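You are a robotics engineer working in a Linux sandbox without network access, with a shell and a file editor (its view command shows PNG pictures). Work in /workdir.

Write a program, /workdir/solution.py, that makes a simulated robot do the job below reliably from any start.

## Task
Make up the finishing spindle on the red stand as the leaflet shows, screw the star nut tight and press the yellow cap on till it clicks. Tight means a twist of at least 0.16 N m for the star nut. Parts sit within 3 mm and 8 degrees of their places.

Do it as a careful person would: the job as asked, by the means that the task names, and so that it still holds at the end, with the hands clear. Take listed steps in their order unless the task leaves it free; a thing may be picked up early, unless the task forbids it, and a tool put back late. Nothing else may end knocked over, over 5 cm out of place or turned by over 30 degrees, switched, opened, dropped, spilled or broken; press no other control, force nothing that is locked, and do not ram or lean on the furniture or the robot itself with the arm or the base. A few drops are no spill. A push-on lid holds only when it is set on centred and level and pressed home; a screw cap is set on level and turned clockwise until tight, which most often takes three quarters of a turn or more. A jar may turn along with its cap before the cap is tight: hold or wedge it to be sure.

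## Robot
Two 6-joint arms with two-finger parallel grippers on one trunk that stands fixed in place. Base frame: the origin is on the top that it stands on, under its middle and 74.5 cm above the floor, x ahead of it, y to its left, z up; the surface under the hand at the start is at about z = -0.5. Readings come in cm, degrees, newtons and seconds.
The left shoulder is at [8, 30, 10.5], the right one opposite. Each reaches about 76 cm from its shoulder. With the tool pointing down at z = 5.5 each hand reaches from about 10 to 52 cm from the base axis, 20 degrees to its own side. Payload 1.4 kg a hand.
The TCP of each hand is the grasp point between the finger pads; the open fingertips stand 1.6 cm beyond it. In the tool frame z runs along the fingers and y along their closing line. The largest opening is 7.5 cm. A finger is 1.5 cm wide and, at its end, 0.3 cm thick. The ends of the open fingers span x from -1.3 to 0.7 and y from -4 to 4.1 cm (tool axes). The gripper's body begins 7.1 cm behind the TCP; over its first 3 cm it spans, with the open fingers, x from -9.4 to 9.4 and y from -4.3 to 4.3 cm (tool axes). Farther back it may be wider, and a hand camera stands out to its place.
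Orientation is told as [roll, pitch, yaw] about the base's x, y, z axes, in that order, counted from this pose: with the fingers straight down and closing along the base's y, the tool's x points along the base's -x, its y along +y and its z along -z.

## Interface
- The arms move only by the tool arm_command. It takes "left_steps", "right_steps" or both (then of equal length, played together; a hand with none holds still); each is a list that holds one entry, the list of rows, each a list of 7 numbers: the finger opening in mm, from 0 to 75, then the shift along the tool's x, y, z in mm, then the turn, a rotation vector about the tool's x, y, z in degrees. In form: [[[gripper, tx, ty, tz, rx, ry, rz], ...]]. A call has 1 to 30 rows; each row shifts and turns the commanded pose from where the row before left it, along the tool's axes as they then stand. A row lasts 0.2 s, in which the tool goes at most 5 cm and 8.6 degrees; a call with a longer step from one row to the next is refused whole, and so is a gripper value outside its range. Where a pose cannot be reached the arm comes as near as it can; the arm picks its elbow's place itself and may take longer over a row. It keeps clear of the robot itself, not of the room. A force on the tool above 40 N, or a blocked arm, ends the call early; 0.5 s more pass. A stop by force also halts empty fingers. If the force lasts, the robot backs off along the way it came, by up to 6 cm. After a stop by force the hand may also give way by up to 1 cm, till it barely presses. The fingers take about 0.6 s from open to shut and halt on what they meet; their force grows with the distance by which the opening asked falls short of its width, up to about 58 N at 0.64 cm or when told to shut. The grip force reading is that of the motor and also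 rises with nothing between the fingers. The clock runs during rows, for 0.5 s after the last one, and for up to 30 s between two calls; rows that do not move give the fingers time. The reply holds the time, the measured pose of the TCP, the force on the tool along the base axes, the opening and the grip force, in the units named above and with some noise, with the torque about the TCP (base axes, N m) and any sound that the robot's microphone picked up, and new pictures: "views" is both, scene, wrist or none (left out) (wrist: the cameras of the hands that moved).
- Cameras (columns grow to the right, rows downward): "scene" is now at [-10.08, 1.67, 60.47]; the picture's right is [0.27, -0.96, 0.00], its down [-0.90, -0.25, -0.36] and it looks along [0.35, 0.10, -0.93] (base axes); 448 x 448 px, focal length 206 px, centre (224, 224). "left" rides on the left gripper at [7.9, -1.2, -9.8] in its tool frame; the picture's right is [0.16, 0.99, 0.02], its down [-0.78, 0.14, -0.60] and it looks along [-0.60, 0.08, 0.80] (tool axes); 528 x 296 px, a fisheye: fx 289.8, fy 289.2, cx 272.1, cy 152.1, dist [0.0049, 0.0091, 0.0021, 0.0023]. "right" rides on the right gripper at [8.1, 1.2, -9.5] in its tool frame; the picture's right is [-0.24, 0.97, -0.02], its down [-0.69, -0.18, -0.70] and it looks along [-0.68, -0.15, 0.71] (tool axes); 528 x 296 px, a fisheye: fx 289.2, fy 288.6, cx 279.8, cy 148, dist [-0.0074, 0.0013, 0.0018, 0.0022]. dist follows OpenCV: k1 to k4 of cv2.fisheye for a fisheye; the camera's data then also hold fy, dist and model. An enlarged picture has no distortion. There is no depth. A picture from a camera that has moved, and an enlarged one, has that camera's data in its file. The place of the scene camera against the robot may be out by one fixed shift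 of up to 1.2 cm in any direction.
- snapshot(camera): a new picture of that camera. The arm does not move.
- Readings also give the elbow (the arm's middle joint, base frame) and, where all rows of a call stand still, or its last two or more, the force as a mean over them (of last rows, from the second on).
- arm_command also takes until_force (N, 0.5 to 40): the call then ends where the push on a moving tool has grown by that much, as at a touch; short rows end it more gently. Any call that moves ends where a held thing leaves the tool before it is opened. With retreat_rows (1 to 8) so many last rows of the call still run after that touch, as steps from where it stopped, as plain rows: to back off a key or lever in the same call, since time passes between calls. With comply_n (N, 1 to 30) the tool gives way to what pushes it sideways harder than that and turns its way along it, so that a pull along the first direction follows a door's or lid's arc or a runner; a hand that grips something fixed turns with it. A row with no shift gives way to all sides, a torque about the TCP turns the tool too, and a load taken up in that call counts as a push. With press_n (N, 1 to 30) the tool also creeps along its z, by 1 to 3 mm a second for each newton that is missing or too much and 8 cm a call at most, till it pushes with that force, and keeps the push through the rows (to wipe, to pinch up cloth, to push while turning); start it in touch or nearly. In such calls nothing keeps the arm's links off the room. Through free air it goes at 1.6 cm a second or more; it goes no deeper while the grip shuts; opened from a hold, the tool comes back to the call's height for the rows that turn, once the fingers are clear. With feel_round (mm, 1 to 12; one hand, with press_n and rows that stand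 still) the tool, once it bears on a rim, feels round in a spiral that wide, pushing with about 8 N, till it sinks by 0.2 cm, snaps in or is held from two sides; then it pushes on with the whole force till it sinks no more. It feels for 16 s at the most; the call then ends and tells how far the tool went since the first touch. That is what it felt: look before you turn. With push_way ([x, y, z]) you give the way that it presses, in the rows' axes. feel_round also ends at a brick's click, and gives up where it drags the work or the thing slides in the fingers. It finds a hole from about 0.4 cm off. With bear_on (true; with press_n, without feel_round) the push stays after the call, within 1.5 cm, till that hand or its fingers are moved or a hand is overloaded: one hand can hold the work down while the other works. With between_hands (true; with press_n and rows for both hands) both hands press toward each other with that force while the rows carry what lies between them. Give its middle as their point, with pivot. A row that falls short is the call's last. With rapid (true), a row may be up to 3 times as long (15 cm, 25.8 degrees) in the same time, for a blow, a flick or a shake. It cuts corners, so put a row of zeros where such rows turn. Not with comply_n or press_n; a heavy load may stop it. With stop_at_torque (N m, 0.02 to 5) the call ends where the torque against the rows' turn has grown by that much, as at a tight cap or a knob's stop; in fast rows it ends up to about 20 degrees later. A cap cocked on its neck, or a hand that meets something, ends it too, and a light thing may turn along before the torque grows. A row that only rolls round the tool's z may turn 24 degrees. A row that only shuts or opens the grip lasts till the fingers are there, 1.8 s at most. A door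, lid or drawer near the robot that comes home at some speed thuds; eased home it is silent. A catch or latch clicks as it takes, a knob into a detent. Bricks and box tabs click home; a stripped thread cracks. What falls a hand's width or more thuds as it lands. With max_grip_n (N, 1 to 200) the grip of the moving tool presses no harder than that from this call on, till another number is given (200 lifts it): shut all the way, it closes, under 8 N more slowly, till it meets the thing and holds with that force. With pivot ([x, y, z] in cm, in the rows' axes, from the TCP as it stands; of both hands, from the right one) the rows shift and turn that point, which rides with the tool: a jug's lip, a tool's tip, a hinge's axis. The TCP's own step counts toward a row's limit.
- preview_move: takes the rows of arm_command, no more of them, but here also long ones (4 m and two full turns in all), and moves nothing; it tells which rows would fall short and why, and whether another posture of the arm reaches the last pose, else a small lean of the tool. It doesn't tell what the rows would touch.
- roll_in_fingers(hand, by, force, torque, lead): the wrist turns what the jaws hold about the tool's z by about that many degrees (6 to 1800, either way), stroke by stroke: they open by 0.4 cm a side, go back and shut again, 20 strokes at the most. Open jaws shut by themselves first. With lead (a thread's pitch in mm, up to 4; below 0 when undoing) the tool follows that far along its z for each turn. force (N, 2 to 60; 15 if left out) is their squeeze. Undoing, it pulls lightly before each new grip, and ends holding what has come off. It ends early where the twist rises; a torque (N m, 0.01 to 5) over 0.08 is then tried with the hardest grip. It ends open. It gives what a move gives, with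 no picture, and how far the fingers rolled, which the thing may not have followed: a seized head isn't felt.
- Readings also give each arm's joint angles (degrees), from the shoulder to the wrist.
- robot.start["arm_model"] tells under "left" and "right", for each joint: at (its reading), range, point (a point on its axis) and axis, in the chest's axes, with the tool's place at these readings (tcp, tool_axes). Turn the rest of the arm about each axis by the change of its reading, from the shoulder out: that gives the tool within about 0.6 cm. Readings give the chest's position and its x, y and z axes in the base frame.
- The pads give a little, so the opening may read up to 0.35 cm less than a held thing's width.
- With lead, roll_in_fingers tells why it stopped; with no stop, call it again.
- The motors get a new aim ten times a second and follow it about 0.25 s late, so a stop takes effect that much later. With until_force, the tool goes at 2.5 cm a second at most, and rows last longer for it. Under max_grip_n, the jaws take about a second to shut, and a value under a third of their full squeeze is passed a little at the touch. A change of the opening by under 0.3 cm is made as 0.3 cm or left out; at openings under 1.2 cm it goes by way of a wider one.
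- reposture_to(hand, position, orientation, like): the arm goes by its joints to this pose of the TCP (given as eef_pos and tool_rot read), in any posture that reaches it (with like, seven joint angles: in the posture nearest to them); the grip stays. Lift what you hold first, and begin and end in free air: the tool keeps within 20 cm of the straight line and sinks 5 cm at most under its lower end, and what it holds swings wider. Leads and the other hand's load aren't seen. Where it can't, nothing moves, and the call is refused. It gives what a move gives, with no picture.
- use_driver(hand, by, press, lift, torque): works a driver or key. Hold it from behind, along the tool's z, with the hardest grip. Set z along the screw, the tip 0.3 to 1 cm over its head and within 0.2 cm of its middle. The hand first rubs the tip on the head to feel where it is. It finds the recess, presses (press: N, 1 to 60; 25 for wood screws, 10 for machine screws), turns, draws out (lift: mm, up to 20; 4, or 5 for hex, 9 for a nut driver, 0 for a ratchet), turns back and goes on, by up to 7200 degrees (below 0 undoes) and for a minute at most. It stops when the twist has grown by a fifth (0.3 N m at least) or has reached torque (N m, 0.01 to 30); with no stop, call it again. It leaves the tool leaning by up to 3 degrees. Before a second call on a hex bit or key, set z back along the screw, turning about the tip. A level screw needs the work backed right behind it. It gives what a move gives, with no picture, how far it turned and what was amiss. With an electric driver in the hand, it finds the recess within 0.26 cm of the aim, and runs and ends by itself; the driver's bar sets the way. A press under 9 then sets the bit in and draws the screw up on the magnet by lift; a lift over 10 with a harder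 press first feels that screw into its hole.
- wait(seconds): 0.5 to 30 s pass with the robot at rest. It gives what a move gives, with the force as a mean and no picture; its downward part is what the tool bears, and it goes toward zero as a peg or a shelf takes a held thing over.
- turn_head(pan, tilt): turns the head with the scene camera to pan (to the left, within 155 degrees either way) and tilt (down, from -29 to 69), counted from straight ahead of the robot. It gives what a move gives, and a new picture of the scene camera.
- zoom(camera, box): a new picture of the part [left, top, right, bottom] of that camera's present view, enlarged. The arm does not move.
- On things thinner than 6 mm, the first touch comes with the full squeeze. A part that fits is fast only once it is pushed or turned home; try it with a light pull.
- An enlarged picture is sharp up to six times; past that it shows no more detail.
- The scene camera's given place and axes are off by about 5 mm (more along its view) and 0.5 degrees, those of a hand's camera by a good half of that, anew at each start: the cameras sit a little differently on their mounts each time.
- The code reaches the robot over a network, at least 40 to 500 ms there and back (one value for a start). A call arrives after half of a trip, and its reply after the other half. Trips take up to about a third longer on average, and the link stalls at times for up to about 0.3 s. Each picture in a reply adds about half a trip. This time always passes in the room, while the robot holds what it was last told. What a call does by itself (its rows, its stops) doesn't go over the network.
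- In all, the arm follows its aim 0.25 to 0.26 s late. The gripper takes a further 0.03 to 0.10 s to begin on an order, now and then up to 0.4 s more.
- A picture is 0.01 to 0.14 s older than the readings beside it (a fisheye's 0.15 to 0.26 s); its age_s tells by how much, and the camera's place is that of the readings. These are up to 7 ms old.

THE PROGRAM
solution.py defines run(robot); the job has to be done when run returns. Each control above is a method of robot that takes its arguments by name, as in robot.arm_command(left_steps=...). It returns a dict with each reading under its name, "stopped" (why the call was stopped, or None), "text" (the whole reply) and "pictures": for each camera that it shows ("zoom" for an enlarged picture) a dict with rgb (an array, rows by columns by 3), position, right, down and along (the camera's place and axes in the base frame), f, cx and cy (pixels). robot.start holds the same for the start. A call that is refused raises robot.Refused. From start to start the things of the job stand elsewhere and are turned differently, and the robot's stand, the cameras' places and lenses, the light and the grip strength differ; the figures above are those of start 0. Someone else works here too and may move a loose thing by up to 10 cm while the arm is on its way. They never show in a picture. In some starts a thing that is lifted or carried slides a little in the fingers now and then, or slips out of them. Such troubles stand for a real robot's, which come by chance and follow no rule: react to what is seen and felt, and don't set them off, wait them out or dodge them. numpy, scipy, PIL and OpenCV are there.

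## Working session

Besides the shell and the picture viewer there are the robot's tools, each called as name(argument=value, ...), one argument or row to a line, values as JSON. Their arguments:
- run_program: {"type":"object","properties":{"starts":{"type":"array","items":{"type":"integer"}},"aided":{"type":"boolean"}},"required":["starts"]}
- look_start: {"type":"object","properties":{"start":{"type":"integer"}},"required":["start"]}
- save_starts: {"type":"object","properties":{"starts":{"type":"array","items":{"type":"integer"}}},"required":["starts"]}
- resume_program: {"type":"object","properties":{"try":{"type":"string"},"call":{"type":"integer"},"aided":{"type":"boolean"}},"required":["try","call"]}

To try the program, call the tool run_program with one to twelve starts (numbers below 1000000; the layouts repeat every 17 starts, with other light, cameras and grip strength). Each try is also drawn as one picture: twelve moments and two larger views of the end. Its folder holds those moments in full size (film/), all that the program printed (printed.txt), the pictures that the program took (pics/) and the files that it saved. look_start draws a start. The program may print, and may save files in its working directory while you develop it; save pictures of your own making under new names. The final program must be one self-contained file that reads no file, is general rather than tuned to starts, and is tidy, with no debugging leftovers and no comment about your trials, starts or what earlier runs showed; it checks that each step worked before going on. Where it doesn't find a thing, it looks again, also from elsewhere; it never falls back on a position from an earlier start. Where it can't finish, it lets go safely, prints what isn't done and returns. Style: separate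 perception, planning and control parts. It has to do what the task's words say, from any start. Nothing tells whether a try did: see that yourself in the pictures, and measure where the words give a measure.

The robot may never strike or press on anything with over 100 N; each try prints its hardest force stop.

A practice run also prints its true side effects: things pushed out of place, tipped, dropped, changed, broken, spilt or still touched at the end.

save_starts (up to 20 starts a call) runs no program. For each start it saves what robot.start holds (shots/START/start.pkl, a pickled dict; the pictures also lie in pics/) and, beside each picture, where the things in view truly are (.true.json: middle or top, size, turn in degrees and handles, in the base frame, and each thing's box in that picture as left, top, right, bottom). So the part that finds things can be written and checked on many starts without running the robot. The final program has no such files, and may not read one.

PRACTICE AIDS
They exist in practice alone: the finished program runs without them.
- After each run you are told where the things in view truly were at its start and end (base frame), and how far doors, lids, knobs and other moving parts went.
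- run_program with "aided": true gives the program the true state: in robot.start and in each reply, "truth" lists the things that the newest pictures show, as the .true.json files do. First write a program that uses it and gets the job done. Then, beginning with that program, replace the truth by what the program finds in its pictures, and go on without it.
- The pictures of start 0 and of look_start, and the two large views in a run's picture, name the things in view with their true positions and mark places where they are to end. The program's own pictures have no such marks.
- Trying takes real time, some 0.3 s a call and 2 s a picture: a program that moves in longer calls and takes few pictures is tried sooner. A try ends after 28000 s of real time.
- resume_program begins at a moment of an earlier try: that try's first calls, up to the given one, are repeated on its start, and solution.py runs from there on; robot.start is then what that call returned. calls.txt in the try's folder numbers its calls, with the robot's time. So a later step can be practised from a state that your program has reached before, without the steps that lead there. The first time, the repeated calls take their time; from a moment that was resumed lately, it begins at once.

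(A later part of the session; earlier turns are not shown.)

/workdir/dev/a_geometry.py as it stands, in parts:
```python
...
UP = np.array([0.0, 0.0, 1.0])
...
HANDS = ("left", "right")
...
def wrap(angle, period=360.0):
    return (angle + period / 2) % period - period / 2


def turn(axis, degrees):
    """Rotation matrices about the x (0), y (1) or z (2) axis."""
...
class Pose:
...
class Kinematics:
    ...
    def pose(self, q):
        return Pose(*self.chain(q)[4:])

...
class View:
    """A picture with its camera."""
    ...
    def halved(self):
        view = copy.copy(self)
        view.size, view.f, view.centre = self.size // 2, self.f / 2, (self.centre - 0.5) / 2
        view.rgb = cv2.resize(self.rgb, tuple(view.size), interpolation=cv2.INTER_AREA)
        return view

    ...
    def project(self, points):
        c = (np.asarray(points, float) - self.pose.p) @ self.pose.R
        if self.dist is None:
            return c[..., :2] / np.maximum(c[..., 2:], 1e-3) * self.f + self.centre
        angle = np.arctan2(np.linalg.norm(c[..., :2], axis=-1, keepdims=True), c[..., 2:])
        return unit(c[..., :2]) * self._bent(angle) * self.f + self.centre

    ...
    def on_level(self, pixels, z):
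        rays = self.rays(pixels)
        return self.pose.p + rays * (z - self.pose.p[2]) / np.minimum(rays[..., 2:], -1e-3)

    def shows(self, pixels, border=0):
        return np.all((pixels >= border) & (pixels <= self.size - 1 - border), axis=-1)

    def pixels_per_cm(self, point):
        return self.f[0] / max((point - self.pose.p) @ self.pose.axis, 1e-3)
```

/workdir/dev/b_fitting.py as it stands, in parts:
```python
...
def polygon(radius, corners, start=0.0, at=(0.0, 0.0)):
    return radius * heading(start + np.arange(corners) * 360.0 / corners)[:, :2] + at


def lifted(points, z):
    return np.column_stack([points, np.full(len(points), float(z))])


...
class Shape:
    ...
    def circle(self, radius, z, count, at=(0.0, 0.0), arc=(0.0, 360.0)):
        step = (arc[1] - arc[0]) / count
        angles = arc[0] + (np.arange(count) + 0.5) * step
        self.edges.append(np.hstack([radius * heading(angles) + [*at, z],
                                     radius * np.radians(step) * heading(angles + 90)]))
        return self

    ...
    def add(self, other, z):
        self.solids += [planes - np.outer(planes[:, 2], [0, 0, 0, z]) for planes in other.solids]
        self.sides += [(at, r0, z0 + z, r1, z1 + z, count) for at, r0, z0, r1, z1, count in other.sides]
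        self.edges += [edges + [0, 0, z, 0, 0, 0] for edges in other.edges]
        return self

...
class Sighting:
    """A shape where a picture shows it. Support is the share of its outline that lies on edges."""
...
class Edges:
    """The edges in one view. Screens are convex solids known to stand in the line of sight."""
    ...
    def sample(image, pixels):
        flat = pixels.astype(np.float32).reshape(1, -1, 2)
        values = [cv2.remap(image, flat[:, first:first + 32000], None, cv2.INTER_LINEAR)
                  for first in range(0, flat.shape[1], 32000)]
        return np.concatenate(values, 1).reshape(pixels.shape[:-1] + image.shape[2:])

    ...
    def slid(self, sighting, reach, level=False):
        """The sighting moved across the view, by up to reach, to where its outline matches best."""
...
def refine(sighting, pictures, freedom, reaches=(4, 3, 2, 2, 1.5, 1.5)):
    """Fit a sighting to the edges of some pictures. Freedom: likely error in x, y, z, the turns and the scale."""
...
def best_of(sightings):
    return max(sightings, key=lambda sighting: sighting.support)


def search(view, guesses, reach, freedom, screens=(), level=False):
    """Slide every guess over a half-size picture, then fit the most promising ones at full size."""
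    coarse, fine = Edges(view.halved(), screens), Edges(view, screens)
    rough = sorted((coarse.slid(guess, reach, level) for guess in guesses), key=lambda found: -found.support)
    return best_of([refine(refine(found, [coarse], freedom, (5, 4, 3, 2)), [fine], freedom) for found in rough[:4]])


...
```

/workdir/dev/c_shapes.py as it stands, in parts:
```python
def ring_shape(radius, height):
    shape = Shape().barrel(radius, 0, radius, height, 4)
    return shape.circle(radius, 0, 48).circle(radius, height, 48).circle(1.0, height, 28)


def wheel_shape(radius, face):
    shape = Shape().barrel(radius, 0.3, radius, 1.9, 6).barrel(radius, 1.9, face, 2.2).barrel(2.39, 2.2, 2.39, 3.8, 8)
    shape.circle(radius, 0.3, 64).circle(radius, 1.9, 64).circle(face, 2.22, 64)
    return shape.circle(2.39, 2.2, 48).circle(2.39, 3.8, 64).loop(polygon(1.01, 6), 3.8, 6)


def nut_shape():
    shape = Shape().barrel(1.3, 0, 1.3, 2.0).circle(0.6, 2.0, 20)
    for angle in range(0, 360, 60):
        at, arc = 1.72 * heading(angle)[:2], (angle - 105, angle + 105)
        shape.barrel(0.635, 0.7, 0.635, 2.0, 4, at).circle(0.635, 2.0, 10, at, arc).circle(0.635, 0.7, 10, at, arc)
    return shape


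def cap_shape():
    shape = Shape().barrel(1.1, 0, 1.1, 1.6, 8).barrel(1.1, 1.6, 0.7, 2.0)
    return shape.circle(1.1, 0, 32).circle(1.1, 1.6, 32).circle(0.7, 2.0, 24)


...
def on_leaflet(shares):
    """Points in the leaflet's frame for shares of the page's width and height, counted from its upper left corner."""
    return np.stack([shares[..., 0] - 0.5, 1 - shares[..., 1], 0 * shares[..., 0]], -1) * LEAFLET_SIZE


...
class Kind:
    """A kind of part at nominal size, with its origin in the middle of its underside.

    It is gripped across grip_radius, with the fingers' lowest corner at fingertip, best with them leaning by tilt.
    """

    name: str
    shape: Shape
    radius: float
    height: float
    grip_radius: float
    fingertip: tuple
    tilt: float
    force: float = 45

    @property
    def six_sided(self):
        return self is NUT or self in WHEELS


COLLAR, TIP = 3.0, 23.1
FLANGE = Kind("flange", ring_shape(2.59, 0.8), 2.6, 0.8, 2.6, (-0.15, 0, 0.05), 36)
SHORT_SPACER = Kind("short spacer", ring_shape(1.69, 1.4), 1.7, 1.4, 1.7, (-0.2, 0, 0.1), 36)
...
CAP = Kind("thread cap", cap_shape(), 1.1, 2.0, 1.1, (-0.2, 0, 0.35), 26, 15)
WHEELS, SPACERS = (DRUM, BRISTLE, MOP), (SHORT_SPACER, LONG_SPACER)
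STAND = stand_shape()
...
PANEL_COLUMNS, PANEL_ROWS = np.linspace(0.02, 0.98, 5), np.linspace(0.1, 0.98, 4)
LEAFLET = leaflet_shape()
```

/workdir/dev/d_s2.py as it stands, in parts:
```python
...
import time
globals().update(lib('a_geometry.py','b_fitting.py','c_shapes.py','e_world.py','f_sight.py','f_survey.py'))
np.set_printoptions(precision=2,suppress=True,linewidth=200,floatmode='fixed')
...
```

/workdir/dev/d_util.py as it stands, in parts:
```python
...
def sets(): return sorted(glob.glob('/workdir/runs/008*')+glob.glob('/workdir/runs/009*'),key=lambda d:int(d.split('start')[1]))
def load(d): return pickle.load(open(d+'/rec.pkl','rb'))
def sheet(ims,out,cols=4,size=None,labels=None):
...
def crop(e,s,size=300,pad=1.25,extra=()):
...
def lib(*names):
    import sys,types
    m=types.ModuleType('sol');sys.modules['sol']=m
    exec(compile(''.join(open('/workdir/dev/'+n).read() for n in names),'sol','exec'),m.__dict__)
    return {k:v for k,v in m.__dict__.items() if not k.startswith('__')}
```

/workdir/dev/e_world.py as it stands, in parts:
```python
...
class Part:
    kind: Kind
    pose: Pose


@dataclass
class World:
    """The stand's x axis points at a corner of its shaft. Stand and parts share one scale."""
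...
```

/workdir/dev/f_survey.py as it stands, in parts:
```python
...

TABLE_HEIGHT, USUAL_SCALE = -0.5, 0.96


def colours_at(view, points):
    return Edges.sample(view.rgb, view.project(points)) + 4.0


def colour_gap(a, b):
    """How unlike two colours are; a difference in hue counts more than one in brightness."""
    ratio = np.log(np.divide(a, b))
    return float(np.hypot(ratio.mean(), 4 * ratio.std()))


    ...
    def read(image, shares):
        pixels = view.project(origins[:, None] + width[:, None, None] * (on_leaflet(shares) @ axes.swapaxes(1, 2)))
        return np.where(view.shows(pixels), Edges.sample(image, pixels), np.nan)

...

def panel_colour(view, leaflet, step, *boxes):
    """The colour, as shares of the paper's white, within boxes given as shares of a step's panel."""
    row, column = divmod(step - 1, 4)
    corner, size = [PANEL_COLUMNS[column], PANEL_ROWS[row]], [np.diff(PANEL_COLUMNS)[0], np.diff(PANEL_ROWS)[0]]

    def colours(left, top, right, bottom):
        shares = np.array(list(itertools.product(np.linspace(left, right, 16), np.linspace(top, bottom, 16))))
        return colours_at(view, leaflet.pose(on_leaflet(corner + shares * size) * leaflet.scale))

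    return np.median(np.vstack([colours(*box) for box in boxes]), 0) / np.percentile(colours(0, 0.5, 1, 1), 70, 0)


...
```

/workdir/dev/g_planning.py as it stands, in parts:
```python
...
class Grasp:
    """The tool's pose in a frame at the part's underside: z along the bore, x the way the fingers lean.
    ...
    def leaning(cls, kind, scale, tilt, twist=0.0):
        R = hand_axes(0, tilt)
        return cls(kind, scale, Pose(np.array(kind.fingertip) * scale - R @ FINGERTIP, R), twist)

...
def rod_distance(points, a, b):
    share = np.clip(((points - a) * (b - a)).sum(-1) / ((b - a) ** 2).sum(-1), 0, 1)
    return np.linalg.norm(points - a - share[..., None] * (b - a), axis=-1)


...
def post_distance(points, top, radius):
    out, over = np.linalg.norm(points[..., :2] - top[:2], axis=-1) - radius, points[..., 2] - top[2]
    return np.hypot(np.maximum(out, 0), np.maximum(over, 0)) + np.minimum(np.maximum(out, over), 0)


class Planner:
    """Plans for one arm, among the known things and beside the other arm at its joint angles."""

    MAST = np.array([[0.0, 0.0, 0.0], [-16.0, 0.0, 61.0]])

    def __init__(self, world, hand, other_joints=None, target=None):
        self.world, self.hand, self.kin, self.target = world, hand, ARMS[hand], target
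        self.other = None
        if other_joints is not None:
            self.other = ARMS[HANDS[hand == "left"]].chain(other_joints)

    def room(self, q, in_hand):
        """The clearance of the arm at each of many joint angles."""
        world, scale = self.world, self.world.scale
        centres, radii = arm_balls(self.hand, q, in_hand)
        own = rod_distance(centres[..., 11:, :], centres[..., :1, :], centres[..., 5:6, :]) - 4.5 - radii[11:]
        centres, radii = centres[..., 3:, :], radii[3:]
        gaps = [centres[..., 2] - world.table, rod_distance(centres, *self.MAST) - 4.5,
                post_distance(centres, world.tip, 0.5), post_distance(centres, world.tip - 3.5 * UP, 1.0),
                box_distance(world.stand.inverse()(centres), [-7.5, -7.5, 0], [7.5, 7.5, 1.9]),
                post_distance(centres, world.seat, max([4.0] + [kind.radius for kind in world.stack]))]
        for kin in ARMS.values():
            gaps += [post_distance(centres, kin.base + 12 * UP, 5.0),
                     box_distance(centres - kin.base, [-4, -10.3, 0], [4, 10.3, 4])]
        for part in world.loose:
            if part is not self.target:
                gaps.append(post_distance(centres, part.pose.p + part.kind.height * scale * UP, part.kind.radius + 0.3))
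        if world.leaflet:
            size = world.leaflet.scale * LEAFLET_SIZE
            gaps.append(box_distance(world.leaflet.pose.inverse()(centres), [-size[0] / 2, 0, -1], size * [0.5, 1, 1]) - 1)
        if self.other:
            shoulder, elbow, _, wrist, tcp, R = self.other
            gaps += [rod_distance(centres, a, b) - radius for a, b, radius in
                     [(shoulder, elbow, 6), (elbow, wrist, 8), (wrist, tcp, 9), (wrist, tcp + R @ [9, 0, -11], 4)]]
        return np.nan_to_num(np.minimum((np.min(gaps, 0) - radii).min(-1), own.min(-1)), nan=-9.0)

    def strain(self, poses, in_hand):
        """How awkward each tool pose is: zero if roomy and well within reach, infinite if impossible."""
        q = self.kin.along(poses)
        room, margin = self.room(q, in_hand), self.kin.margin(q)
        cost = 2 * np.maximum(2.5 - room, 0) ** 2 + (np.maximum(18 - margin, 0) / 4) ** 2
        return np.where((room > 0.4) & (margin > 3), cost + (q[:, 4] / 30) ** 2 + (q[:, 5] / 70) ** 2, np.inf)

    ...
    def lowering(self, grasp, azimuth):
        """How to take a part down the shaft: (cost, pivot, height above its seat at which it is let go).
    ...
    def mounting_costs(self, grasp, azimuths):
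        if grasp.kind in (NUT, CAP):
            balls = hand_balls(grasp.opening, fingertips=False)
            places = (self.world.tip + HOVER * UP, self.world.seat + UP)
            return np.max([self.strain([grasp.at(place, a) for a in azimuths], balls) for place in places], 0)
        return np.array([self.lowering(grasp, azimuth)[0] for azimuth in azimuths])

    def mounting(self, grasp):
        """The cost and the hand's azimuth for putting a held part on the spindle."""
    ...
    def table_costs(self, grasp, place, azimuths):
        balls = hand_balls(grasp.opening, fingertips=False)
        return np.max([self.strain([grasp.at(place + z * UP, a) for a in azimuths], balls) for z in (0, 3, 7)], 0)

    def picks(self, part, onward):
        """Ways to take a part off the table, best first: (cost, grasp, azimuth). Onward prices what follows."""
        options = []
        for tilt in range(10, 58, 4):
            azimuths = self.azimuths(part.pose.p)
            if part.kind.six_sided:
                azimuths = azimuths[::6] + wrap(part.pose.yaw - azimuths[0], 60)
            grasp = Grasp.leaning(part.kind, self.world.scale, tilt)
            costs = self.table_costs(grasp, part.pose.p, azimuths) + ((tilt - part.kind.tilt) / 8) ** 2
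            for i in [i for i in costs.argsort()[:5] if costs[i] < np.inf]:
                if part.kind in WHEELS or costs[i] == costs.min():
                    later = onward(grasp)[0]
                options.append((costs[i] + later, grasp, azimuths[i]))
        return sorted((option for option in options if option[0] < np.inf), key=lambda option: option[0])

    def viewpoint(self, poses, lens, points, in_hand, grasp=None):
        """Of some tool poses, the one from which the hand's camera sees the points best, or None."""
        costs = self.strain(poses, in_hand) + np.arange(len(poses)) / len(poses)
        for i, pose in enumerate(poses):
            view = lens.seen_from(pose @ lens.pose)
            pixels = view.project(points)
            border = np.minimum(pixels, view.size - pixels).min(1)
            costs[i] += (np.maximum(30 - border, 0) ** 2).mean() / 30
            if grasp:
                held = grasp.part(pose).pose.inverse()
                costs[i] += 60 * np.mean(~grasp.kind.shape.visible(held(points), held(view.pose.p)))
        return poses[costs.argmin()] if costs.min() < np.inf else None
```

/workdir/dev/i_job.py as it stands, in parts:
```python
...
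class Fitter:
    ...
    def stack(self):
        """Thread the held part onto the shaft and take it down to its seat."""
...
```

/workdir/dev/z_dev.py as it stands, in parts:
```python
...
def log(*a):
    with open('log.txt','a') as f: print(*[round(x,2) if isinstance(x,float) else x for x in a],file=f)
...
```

View /workdir/pics/m.png

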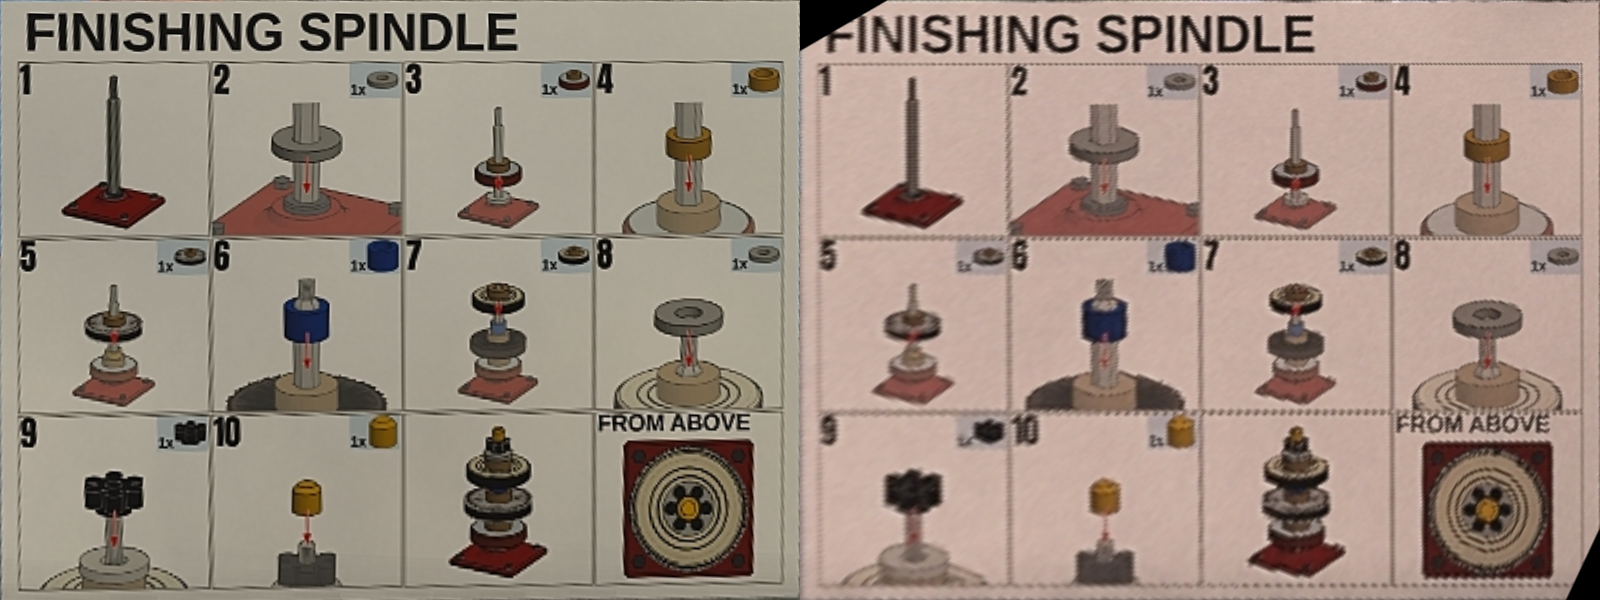

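```bash
cd /workdir/dev; python - <<'EOF'
s=open('f_survey.py').read()
s=s[:s.index('def panel_colour')]+'''def panel_colour(view, leaflet, step, boxes):
    """The colour, relative to the paper's, within boxes that are given as shares of a step's panel."""
    row, column = divmod(step - 1, 4)
    corner, size = [PANEL_COLUMNS[column], PANEL_ROWS[row]], [np.diff(PANEL_COLUMNS)[0], np.diff(PANEL_ROWS)[0]]

    def colour(areas):
        shares = np.array([(across, down) for left, top, right, bottom in areas
                           for across in np.linspace(left, right, 12) for down in np.linspace(top, bottom, 12)])
        return colour_at(view, leaflet.pose(on_leaflet(corner + shares * size) * leaflet.scale))

    return colour(boxes) / colour([(0.08, 0.45, 0.25, 0.7), (0.75, 0.45, 0.92, 0.7)])


def read_leaflet(view, leaflet):
    """The parts in the order shown. A spacer is told by its icon, a wheel by its face in the panel that follows."""

    def matched(printed, steps, boxes):
        seen = [panel_colour(view, leaflet, step, boxes) for step in steps]
        return min(itertools.permutations(printed), key=lambda kinds: sum(
            colour_gap(colour, printed[kind]) ** 2 for kind, colour in zip(kinds, seen)))

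    wheels = matched({DRUM: (0.87, 0.88, 0.9), BRISTLE: (0.33, 0.33, 0.33), MOP: (0.9, 0.88, 0.82)},
                     (4, 6, 8), [(0.24, 0.88, 0.31, 0.96), (0.69, 0.88, 0.76, 0.96)])
    spacers = matched({SHORT_SPACER: (0.6, 0.44, 0.23), LONG_SPACER: (0.17, 0.24, 0.46)},
                      (4, 6), [(0.87, 0.07, 0.95, 0.14)])
    return [FLANGE, wheels[0], spacers[0], wheels[1], spacers[1], wheels[2], FLANGE, NUT, CAP]


def likeness(view, kind, sighting, grey):
    """How well a sighting fits a kind of part: by its edges, and by the colour of its face against the mat's grey."""
    face = sighting.pose(lifted(polygon(kind.face[0], 24), kind.face[1]) * sighting.scale)
    return sighting.support - 0.6 * max(colour_gap(colour_at(view, face) / grey, kind.colour) - 0.3, 0)


def upright_guesses(kind, place, scale, step):
    return [Sighting(kind.shape, Pose(place, turn(2, yaw)), scale) for yaw in range(0, 60, step if kind.six_sided else 60)]


def spot_parts(view, kinds, table, scale, grey):
    """Whatever on the table looks like one of these kinds of part: (likeness, part)."""
    cells = np.array([(x, y, table) for x in range(-20, 81, 10) for y in range(-80, 81, 10)])
    cells = cells[view.shows(view.project(cells), -5 * view.pixels_per_cm(view.on_level(view.size / 2, table)))]
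    coarse, fine, spotted = Edges(view.halved()), Edges(view), []
    for kind in kinds:
        edges = coarse if kind in WHEELS else fine
        rough = [best_of([edges.slid(guess, 6, level=True) for guess in upright_guesses(kind, cell, scale, 15 if kind is NUT else 60)])
                 for cell in cells]
        for found in sorted(rough, key=lambda found: -found.support)[:6]:
            found = refine(found, [fine], ON_THE_TABLE, (3, 2, 1.5))
            spotted.append((likeness(view, kind, found, grey), Part(kind, found.pose)))
    return spotted


def sight_loose(view, kind, place, scale, reach):
    return search(view, upright_guesses(kind, place, scale, 10), reach, ON_THE_TABLE, level=True)


def distinct(spotted):
    """Of spotted parts that would overlap, the likeliest."""
    kept = []
    for score, part in sorted(spotted, key=lambda entry: -entry[0]):
        if not any(part.overlaps(other) for _, other in kept):
            kept.append((score, part))
    return kept
'''
s=s.replace('''def colours_at(view, points):
    return Edges.sample(view.rgb, view.project(points)) + 4.0
''','''def colour_at(view, points):
    return np.median(Edges.sample(view.rgb, np.clip(view.project(points), 0, view.size - 1)), 0) + 4.0
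''').replace("np.log(np.divide(a, b))","np.log(np.add(a, 0.7) / np.add(b, 0.7))").replace("TABLE_HEIGHT, USUAL_SCALE = -0.5, 0.96","TABLE_HEIGHT = -0.5\nON_THE_TABLE = [1, 1, 0.05, 0.2, 0.2, 6, 0.005]")
open('f_survey.py','w').write(s)
s=open('c_shapes.py').read()
a=s.index('FLANGE = Kind');b=s.index('WHEELS, SPACERS')
s=s[:a]+'''FLANGE = Kind("flange", ring_shape(2.59, 0.8), 2.6, 0.8, (1.8, 0.8), (1.4, 1.4, 1.4), 2.6, (-0.15, 0, 0.05), 36)
SHORT_SPACER = Kind("short spacer", ring_shape(1.69, 1.4), 1.7, 1.4, (1.35, 1.4), (1.5, 1.25, 0.55), 1.7, (-0.2, 0, 0.1), 36)
LONG_SPACER = Kind("long spacer", ring_shape(1.69, 2.2), 1.7, 2.2, (1.35, 2.2), (0.4, 0.65, 1.3), 1.7, (-0.2, 0, 0.5), 36)
DRUM = Kind("scouring drum", wheel_shape(5.0, 4.6), 5.0, 3.8, (3.9, 2.2), (1.6, 1.6, 1.7), 2.1, (-0.2, 0, 2.35), 36)
BRISTLE = Kind("bristle wheel", wheel_shape(5.95, 5.7), 6.0, 3.8, (4.6, 2.2), (0.3, 0.25, 0.25), 2.1, (-0.2, 0, 2.35), 36)
MOP = Kind("calico mop", wheel_shape(5.63, 5.3), 5.6, 3.8, (4.3, 2.2), (1.5, 1.5, 1.35), 2.1, (-0.2, 0, 2.35), 36)
NUT = Kind("star nut", nut_shape(), 2.4, 2.0, (1.1, 2.0), (0.33, 0.33, 0.35), 2.1, (0.0, 0, 0.2), 32)
CAP = Kind("thread cap", cap_shape(), 1.1, 2.0, (0.5, 2.0), (1.55, 1.3, 0.4), 1.1, (-0.2, 0, 0.35), 26, 15)
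'''+s[b:]
s=s.replace("    height: float\n","    height: float\n    face: tuple\n    colour: tuple\n").replace("    It is gripped across","    At face (radius, height) it has its colour, relative to the mat's grey.\n    It is gripped across")
open('c_shapes.py','w').write(s)
s=open('e_world.py').read()
s=s.replace('''    kind: Kind
    pose: Pose
''','''    kind: Kind
    pose: Pose

    def overlaps(self, other):
        return np.linalg.norm((self.pose.p - other.pose.p)[:2]) < 0.85 * (self.kind.radius + other.kind.radius)
''')
open('e_world.py','w').write(s)
EOF
cat > d_s3.py <<'EOF'
from d_util import *
import time
from multiprocessing import Pool
cv2.setNumThreads(1)
globals().update(lib('a_geometry.py','b_fitting.py','c_shapes.py','e_world.py','f_sight.py','f_survey.py'))
np.set_printoptions(precision=1,suppress=True,linewidth=200,floatmode='fixed')
S=pickle.load(open('s1.pkl','rb'));KS=[FLANGE,SHORT_SPACER,LONG_SPACER,DRUM,BRISTLE,MOP,NUT,CAP]
def one(d):
    D=load(d);r=D['rec'];V=lambda t,i=0:View([x for x in r if x['tag']==t][i]['pic']);s=S[d];t0=time.time()
    order=''.join(k.name.split()[0][:2] for k in read_leaflet(V('leaf1'),Sighting(LEAFLET,Pose(s[3],s[4]),s[5]))[1:6])
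    grey=colour_at(V('head',-1),s[0]+lifted(polygon(12,60),0));sp=[];views={}
    for x in r:
        if x['tag']=='tile1':
            v=View(x['pic']);n=spot_parts(v,KS,s[0][2],s[2],grey);sp+=n;views.update({id(p):v for _,p in n})
    out=[];bad=[];T=[t for t in D['truth'] if any(k.name in t['name'] for k in KS)];ims=[]
    for sc,p in distinct(sp):
        m=[t for t in T if p.kind.name in t['name'] and np.linalg.norm(p.pose.p[:2]-t['centre'][:2])<5]
        if m:T.remove(m[0]);out.append('%s%.0f'%(p.kind.name[:2],100*sc))
        elif sc>.3:
            bad.append('%s%.0f%s'%(p.kind.name[:2],100*sc,p.pose.p[:2].round().astype(int)))
            if sc>.42: ims.append((crop(Edges(views[id(p)]),Sighting(p.kind.shape,p.pose,s[2]),150,2),d.split('start')[1]+bad[-1][:4]))
    return ' '.join([d.split('start')[1],order,*out,'MISS',*[t['name']+str(t['centre'][:2]) for t in T],'| FALSE',str(len(bad)),*bad[:4],'t%.0f'%(time.time()-t0)]),ims
R=Pool(2).map(one,sets())
for t,_ in R:print(t)
I=[i for _,x in R for i in x][:48];sheet([i for i,_ in I],'m.png',8,None,[l for _,l in I])
EOF
OMP_NUM_THREADS=1 OPENBLAS_NUM_THREADS=1 python d_s3.py
```

```text
0 scshbrloca lo89 sh86 sc85 fl84 fl84 th80 br77 st74 MISS calico mop[-12.7, -1.2] | FALSE 2 fl35[ 87 -31] fl30[ 26 -10] t6
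1 scshbrloca fl88 lo86 sh84 th78 sc78 fl77 ca73 st72 br55 MISS | FALSE 2 fl38[30 77] fl36[ 53 -22] t5
2 scshbrloca lo87 sh84 fl83 fl82 th77 sc76 ca72 st72 MISS bristle wheel[36.8, -52.1] | FALSE 1 fl60[ 40 -55] t6
3 scshbrloca lo88 sh86 fl86 th80 fl80 sc77 br76 st74 ca67 MISS | FALSE 1 fl33[54  3] t5
4 scshbrloca lo88 sh87 fl85 fl78 th78 br75 sc74 ca70 st69 MISS | FALSE 0 t6
5 scshbrloca lo89 sh87 fl85 br77 sc77 th75 ca71 fl71 st70 MISS | FALSE 2 ca36[ 50 -15] br31[-1 -1] t6
6 scshbrloca lo90 sh88 fl88 fl88 sc81 st81 th73 ca72 br71 MISS | FALSE 2 fl40[ 49 -18] sc33[90 55] t6
7 scshbrloca fl94 lo87 fl86 sh86 th80 ca76 st70 br51 MISS scouring drum[8.3, -13.9] | FALSE 4 fl75[  9 -12] fl43[50  5] fl33[ -1 -64] fl31[ 63 -45] t6
8 scshbrloca lo91 fl87 fl84 th81 br78 st73 sh73 ca71 sc52 MISS | FALSE 5 fl42[ 49 -16] sh36[ 84 -24] fl35[36 63] ca34[30 71] t6
9 scshbrloca lo88 fl81 th80 fl79 st77 br76 ca72 sh70 sc60 MISS | FALSE 2 fl47[ 49 -10] fl31[ 65 -43] t6
11 scshbrloca lo89 sh84 fl81 st80 sc80 fl78 br78 th76 ca73 MISS | FALSE 1 fl46[33 70] t6
12 scshbrloca lo88 fl88 sh87 fl87 sc83 th80 br77 ca72 st69 MISS | FALSE 0 t6
13 scshbrloca lo89 sh85 sc82 fl79 br74 st71 th67 fl58 ca32 MISS | FALSE 1 fl40[ 46 -40] t7
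14 scshbrloca lo88 fl86 sh84 fl83 sc81 br78 th78 st73 ca60 MISS | FALSE 1 fl42[ 48 -19] t6
15 scshbrloca lo91 sh88 fl84 fl81 sc79 th79 br77 ca55 st34 MISS | FALSE 2 br34[ 64 -43] fl32[ 47 -12] t6
16 scshbrloca lo89 sh88 fl85 fl85 sc83 th81 br78 st68 MISS calico mop[21.1, -64.8] | FALSE 1 fl38[ 56 -36] t7
1002 scshbrloca sh87 fl85 fl84 sc83 br75 ca72 st70 MISS | FALSE 3 lo89[ 18 -44] th78[21  2] fl33[ 57 -39] t7
1003 scshbrloca lo88 sh85 fl85 fl83 sc80 th79 br78 st75 MISS calico mop[-12.7, -1.2] | FALSE 2 ca42[-19 -32] th33[ 25 -11] t7
5006 scshbrloca sh86 lo86 fl85 fl81 br78 th77 st71 ca70 MISS scouring drum[30.3, -54.7] | FALSE 2 fl43[ 49 -17] sh33[27 67] t6
123456 scshbrloca lo92 sh89 fl85 sc80 fl79 th78 ca75 st73 br65 MISS | FALSE 1 br48[74 38] t6
```

View /workdir/pics/m.png

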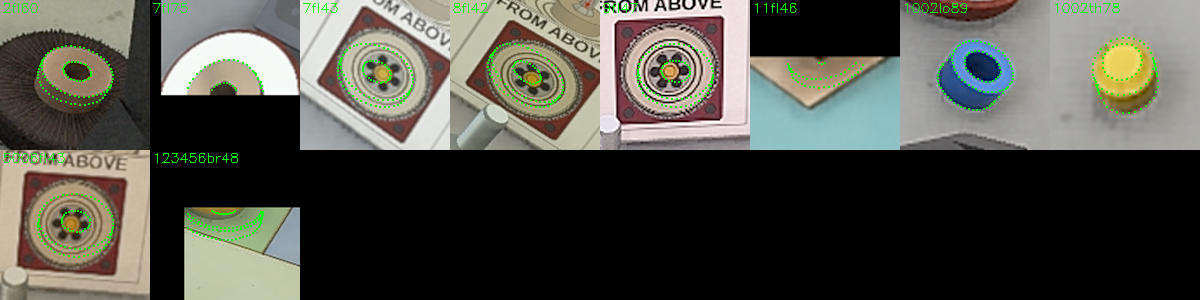

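```bash
cd /workdir/dev; python - <<'EOF'
s=open('g_planning.py').read()
s=s.replace('''        return np.where((room > 0.4) & (margin > 3), cost + (q[:, 4] / 30) ** 2 + (q[:, 5] / 70) ** 2, np.inf)''','''        cost += (np.maximum(55 - q[:, 2], 0) / 12) ** 2 + (q[:, 4] / 30) ** 2 + (q[:, 5] / 70) ** 2
        return np.where((room > 0.4) & (margin > 3), cost, np.inf)''')
a=s.index('    def picks');b=s.index('    def viewpoint')
s=s[:a]+'''    def picks(self, part, onward):
        """Ways to take a part off the table, best first: (cost, grasp, azimuth). Onward prices what follows."""
        azimuths, options = self.azimuths(part.pose.p), []
        if part.kind.six_sided:
            azimuths = azimuths[::6] + wrap(part.pose.yaw - azimuths[0], 60)
        for tilt in range(10, 58, 4):
            grasp = Grasp.leaning(part.kind, self.world.scale, tilt)
            costs = self.table_costs(grasp, part.pose.p, azimuths) + ((tilt - part.kind.tilt) / 8) ** 2
            if costs.min() < np.inf:
                costs += onward(grasp)[0]
            options += [(costs[i], grasp, azimuths[i]) for i in costs.argsort()[:5] if costs[i] < np.inf]
        return sorted(options, key=lambda option: option[0])

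'''+s[b:]
open('g_planning.py','w').write(s)
EOF
cat > d_p1.py <<'EOF'
from d_util import *
import time
globals().update(lib('a_geometry.py','b_fitting.py','c_shapes.py','e_world.py','f_sight.py','f_survey.py','g_planning.py'))
np.set_printoptions(precision=1,suppress=True,linewidth=200,floatmode='fixed')
S=pickle.load(open('s1.pkl','rb'));K=[FLANGE,DRUM,SHORT_SPACER,BRISTLE,LONG_SPACER,MOP,FLANGE,NUT,CAP]
def world(d):
    D=load(d);s=S[d];w=World(Pose(s[0],s[1]),s[2],Sighting(LEAFLET,Pose(s[3],s[4]),s[5]))
    w.loose=[Part(k,Pose(np.array(t['centre'][:2]+[s[0][2]]),turn(2,t['yaw']+30*(k in WHEELS)))) for t in D['truth'] for k in set(K) if k.name in t['name']]
    return w
if __name__=='__main__':
  for d in sets()[:16]:
    w=world(d);out=[]
    for k in K:
        o=[(c,g,az,p,h) for p in w.loose if p.kind is k for h in HANDS[:1 if d.endswith('start0') else 2] for pl in [Planner(w,h,None,p)] for c,g,az in pl.picks(p,pl.mounting)[:1]]
        if o:
            c,g,az,p,h=min(o,key=lambda x:x[0]);w.loose.remove(p);pl=Planner(w,h);m=pl.mounting(g)
            out.append('%s:%s%.0f/t%.0f'%(k.name[:2],h[0].upper(),c,g.tilt)+('/g%.1f'%pl.lowering(g,m[1])[2] if k not in(NUT,CAP) and pl.lowering(g,m[1])[2]>1.3 else ''))
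        else: out.append(k.name[:2]+(':NONE' if any(p.kind is k for p in w.loose) else ':?'))
        if k is NUT:
            for h in HANDS:
              for t in (20,32,44):
                pl=Planner(w,h);az=pl.azimuths(w.tip,5);c=pl.mounting_costs(Grasp.leaning(NUT,w.scale,t),az);out.append('%d'%(5*(c<15).sum()))
        w.stack.append(k)
    print(d.split('start')[1],*out)
EOF
python d_p1.py
```

```text
0 fl:L7/t38/g2.0 sc:L8/t34 sh:L12/t30 br:L6/t50 lo:L3/t34 ca:NONE fl:L4/t34 st:NONE 0 95 115 0 0 75 th:L1/t30
1 fl:L5/t38/g2.0 sc:L3/t38 sh:R5/t38 br:R2/t38 lo:L3/t38 ca:L27/t30 fl:R0/t34 st:L0/t34 0 85 115 0 95 115 th:L1/t34
2 fl:R14/t42/g2.0 sc:R20/t46/g3.5 sh:R13/t42 br:R10/t46 lo:R4/t42/g2.0 ca:R5/t46 fl:R11/t42 st:R4/t38 0 0 0 0 65 85 th:R3/t38
3 fl:R6/t38 sc:R5/t42 sh:L5/t34 br:L7/t42 lo:L4/t34 ca:R2/t42 fl:L3/t38 st:R1/t38 0 95 105 0 35 95 th:L1/t34
4 fl:L12/t46/g2.0 sc:R11/t46 sh:R11/t42 br:L8/t50 lo:L9/t46 ca:R7/t46 fl:R0/t38 st:R2/t38 0 0 45 0 75 85 th:R3/t38
5 fl:L5/t38/g2.0 sc:L3/t42 sh:L3/t38 br:R4/t38 lo:R3/t34 ca:L3/t42 fl:L0/t38 st:R1/t34 0 35 95 35 95 105 th:R1/t30
6 fl:L5/t38/g2.0 sc:R6/t42 sh:L3/t38 br:R3/t42 lo:L3/t38 ca:R2/t42 fl:L2/t42 st:L1/t38 0 45 105 0 85 95 th:R3/t38
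7 fl:L10/t38/g2.0 sc:L7/t42 sh:R3/t38 br:L4/t42 lo:L2/t38 ca:L2/t42 fl:R1/t38 st:R1/t38 0 95 105 0 0 95 th:L2/t34
8 fl:L6/t38/g2.0 sc:R4/t38 sh:NONE br:L5/t38 lo:L3/t38 ca:R1/t38 fl:R0/t34 st:L9/t42 0 55 105 0 85 105 th:R1/t34
9 fl:R6/t34/g2.0 sc:R3/t38 sh:L3/t38 br:L3/t38 lo:L4/t34 ca:R1/t38 fl:L5/t34 st:L0/t34 0 85 115 0 95 115 th:L8/t42
11 fl:L5/t38/g2.0 sc:R6/t38 sh:L6/t38 br:L2/t38 lo:L3/t38 ca:R3/t38 fl:R4/t34 st:L2/t34 0 75 115 0 95 115 th:L2/t34
12 fl:L5/t38/g2.0 sc:R3/t38 sh:R4/t34 br:L2/t38 lo:L6/t38 ca:R1/t38 fl:R1/t34 st:R5/t38 0 85 115 0 95 115 th:L2/t34
13 fl:L9/t42/g2.0 sc:R37/t42/g7.2 sh:L5/t42 br:L4/t46 lo:L3/t42 ca:R9/t46 fl:R1/t38 st:R2/t38 0 0 75 0 55 75 th:L5/t42
14 fl:L6/t38/g2.0 sc:L3/t38 sh:L4/t38 br:L2/t38 lo:L3/t38 ca:R1/t38 fl:R0/t34 st:L1/t34 0 45 105 45 95 115 th:L2/t34
15 fl:R7/t38/g2.0 sc:L3/t42 sh:R3/t38 br:R8/t50 lo:R5/t38 ca:R1/t38 fl:R4/t38 st:L0/t34 0 75 105 0 85 105 th:L1/t34
16 fl:R9/t38/g2.0 sc:R8/t42 sh:NONE br:L7/t50 lo:R4/t34 ca:R2/t42 fl:R4/t38 st:R0/t34 0 0 45 35 95 105 th:R1/t34
```

```bash
cd /workdir/dev; cat > d_p2.py <<'EOF'
from d_p1 import *
for n,i in [(0,5),(0,7),(8,2),(16,2),(13,1),(2,1),(1,5)]:
    d=[d for d in sets() if d.endswith('start%d'%n)][0];w=world(d);k=K[i];w.stack=K[:i];w.loose=[p for p in w.loose if p.kind in K[i:]]
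    p=[p for p in w.loose if p.kind is k][0];print(n,k.name,p.pose.p,'stand',w.stand.p,[(q.kind.name,q.pose.p[:2]) for q in w.loose if 0<np.linalg.norm(q.pose.p-p.pose.p)<16])
    for h in HANDS[:1 if n==0 else 2]:
        pl=Planner(w,h,None,p);o=[]
        for t in range(-26,58,8):
            az=pl.azimuths(p.pose.p,5);g=Grasp.leaning(k,w.scale,t);c=pl.table_costs(g,p.pose.p,az)
            if c.min()<np.inf:o.append('t%d:%.0f@%d(%d)'%(t,c.min(),az[c.argmin()]-az.mean(),np.isfinite(c).sum()))
        print('   ',h,*o)
EOF
python d_p2.py
```

```text
0 calico mop [-12.7  -1.2  -0.5] stand [31.6 13.6 -0.5] []
    left
0 star nut [32.1  2.6 -0.5] stand [31.6 13.6 -0.5] [('thread cap', array([21.7,  3.6]))]
    left t-18:7@-110(4) t-10:7@-110(3) t-2:5@-105(10) t6:5@20(7) t14:8@15(3)
8 short spacer [ 13.4 -23.6  -0.5] stand [26.3 -7.5 -0.5] []
    left
    right t-26:9@-70(3) t-18:9@-65(2) t-10:9@-60(2)
16 short spacer [ 37.7 -18.4  -0.5] stand [ 28.4 -18.6  -0.5] [('flange', array([28.6, -5.8]))]
    left t46:17@-55(1)
    right t-26:7@-75(3) t-18:5@-70(6) t-10:3@-60(16) t-2:2@20(14) t6:2@20(14) t14:3@10(10)
13 scouring drum [ 29.6 -29.6  -0.5] stand [ 20.4 -16.9  -0.5] []
    left t46:15@-14(1) t54:6@-34(2)
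    right t-26:2@-100(22) t-18:1@-95(42) t-10:1@-85(49) t-2:0@0(49) t6:0@0(49) t14:0@0(45) t22:0@0(39) t30:0@20(34) t38:1@25(30) t46:1@25(20) t54:8@35(13)
2 scouring drum [ 15.8 -49.9  -0.5] stand [ 25.7 -20.6  -0.5] [('short spacer', array([ 25.2, -38.6]))]
    left
    right t-26:2@-100(28) t-18:1@-100(49) t-10:1@-90(49) t-2:0@0(49) t6:0@0(49) t14:0@0(45) t22:0@-25(43) t30:1@-30(35) t38:1@-30(30) t46:2@-30(22) t54:8@-40(12)
1 calico mop [18.9 37.1 -0.5] stand [24.1 -3.8 -0.5] []
    left t-26:5@-110(32) t-18:4@-100(49) t-10:3@-65(43) t-2:2@-45(36) t6:1@-50(34) t14:1@50(32) t22:1@50(26) t30:2@-50(20) t38:3@45(16) t46:7@45(6) t54:20@45(1)
    right t54:12@0(3)
```

```bash
cd /workdir/dev; cat > d_m.py <<'EOF'
from d_p1 import *
ims=[];L=[]
def ov(x,k=2):
    v=View(x['pic']);im=cv2.resize(v.rgb,None,fx=k,fy=k,interpolation=cv2.INTER_CUBIC);im=(255*(im/255.)**.6).astype(np.uint8)
    def pl(P,c):
        for u,w in v.project(P): 
            if abs(u)<2e3 and abs(w)<2e3: cv2.circle(im,(int((u+.5)*k),int((w+.5)*k)),1,c,-1)
    for z in range(0,50,10): pl(lifted(polygon(2.5,30,at=(-16*z/61,0)),z),(0,255,0))
    for y in (30,-30):
        pl(lifted(polygon(4,40,at=(6,y)),7),(255,0,0));pl(lifted(polygon(4,40,at=(6,y)),13),(255,255,0))
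        pl(np.array([[6+a,y+b,2] for a in (-3.6,3.6) for b in np.linspace(-10,10,20)]),(0,255,255))
    print(v.pose.p,v.pose.axis*10);return im
r=load(sets()[6])['rec'];ims.append(ov([x for x in r if x['tag']=='head'][0]))
r=load(sets()[8])['rec'];ims.append(ov([x for x in r if x['tag']=='tile1'][5]))
sheet(ims,'m.png',2)
EOF
python d_m.py
```

```text
[-12.4   7.1  62.0] [ 2.5  5.0 -8.3]
[-9.8  0.0 60.5] [ 3.6  0.0 -9.3]
```

View /workdir/pics/m.png

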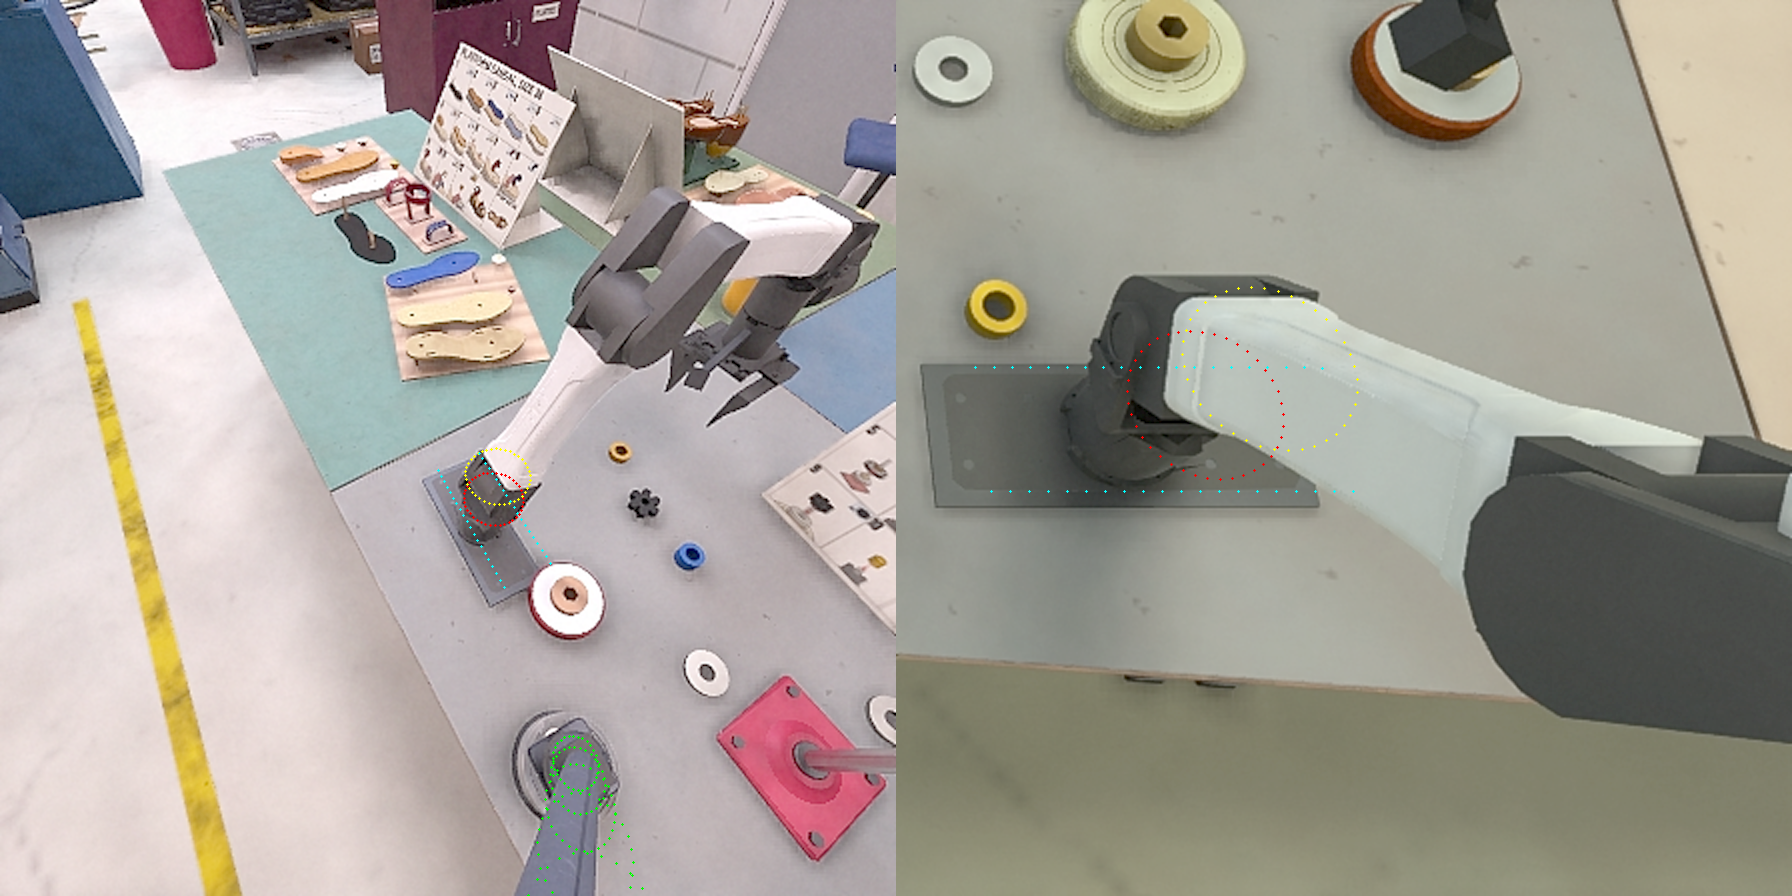

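```bash
cd /workdir/dev; python - <<'EOF'
s=open('g_planning.py').read()
s=s.replace("[-16.0, 0.0, 61.0]","[-18.0, 0.0, 61.0]").replace("rod_distance(centres, *self.MAST) - 4.5,","rod_distance(centres, *self.MAST) - 2.8,\n                post_distance(centres, 3 * UP, 5.5),")
s=s.replace("kin.base + 12 * UP, 5.0","kin.base + 12 * UP, 4.2").replace("[4, 10.3, 4]","[4, 10.3, 2.5]").replace("(shoulder, elbow, 6)","(shoulder, elbow, 5)")
open('g_planning.py','w').write(s)
EOF
python d_p2.py | head -12
```

```text
0 calico mop [-12.7  -1.2  -0.5] stand [31.6 13.6 -0.5] []
    left t-10:7@-115(3) t54:10@75(3)
0 star nut [32.1  2.6 -0.5] stand [31.6 13.6 -0.5] [('thread cap', array([21.7,  3.6]))]
    left t-18:7@-110(4) t-10:7@-110(3) t-2:5@-105(10) t6:5@20(7) t14:8@15(3)
8 short spacer [ 13.4 -23.6  -0.5] stand [26.3 -7.5 -0.5] []
    left t-18:18@120(1) t38:9@-24(1)
    right t-26:9@-70(3) t-18:9@-65(2) t-10:9@-60(2) t-2:10@-55(1)
16 short spacer [ 37.7 -18.4  -0.5] stand [ 28.4 -18.6  -0.5] [('flange', array([28.6, -5.8]))]
    left t46:17@-55(1)
    right t-26:7@-75(3) t-18:5@-70(6) t-10:3@-60(16) t-2:2@20(14) t6:2@20(14) t14:3@10(10)
13 scouring drum [ 29.6 -29.6  -0.5] stand [ 20.4 -16.9  -0.5] []
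    left t46:15@-14(1) t54:6@-34(2)
```

```bash
cd /workdir; grep -h -i "short by\|out of reach\|heard" runs/*/log.txt runs/*/printed.txt | cut -c1-330 | sed 's/[0-9]\+/N/g' | sort | uniq -c | sort -rn | head; grep -h "pan" runs/008_start0/solution.py | head
```

```text
      1 {'stopped': None, 'text': 'left hand would fall short: row N (row N: joint N at its end (N is at the shoulder); short by N.N cm and N.N degrees; no clear posture reaches the last pose from here)', 'left hand would fall short': 'row N (row N: joint N at its end (N is at the shoulder); short by N.N cm and N.N degrees; no clear p
      1 out t N.N [ N.N -N.N  N.N] F [-N.N -N.N -N.N] M [ N.N -N.N -N.N] g N.N N.N err [N.N N.N N.N] lag [-N.N   N.N   N.N  N.N -N.N -N.N] -+-+--  heard: thud
      1 out t N.N [ N.N -N.N  N.N] F [-N.N  N.N -N.N] M [ N.N -N.N -N.N] g N.N N.N err [N.N N.N N.N] lag [-N.N  N.N  N.N  N.N -N.N -N.N] -+-+--  heard: thud
      1 open t N.N [ N.N -N.N  N.N] F [N.N N.N N.N] M [-N.N  N.N  N.N] g N.N N.N err [N.N N.N N.N] lag [ N.N  -N.N  N.N -N.N  N.N  N.N] +-+-++  heard: thud
      1 open t N.N [ N.N -N.N  N.N] F [N.N N.N N.N] M [-N.N  N.N  N.N] g N.N N.N err [-N.N -N.N -N.  ] lag [ N.N -N.N  N.N -N.N  N.N  N.N]  heard: thud
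      1 down t N.N [ N.N N.N  N.N] F [N.N N.N N. ] M [-N.N  N.N  N.N] g N.N N.N err [-N.N -N.N  N.N] lag [ N.N  N.N  N.N -N.N  N.N -N.N] +++-N+  right hand out of reach, approached as far as the arm can: row N (row N: the arm would meet the robot's body; short by N.N cm and N.N degrees)
      1 ['left hand out of reach, approached as far as the arm can: row N (row N: joint N at its end (N is at the shoulder); short by N.N cm and N.N degrees)', "left joints allow a turn about the tool's z of: [N.N, -N.N]"]
    def head(s,pan,tilt):
        s.last=s.r.turn_head(pan=float(pan),tilt=float(tilt));s.scene=s.keep('head',s.last['pictures']['scene'])
```

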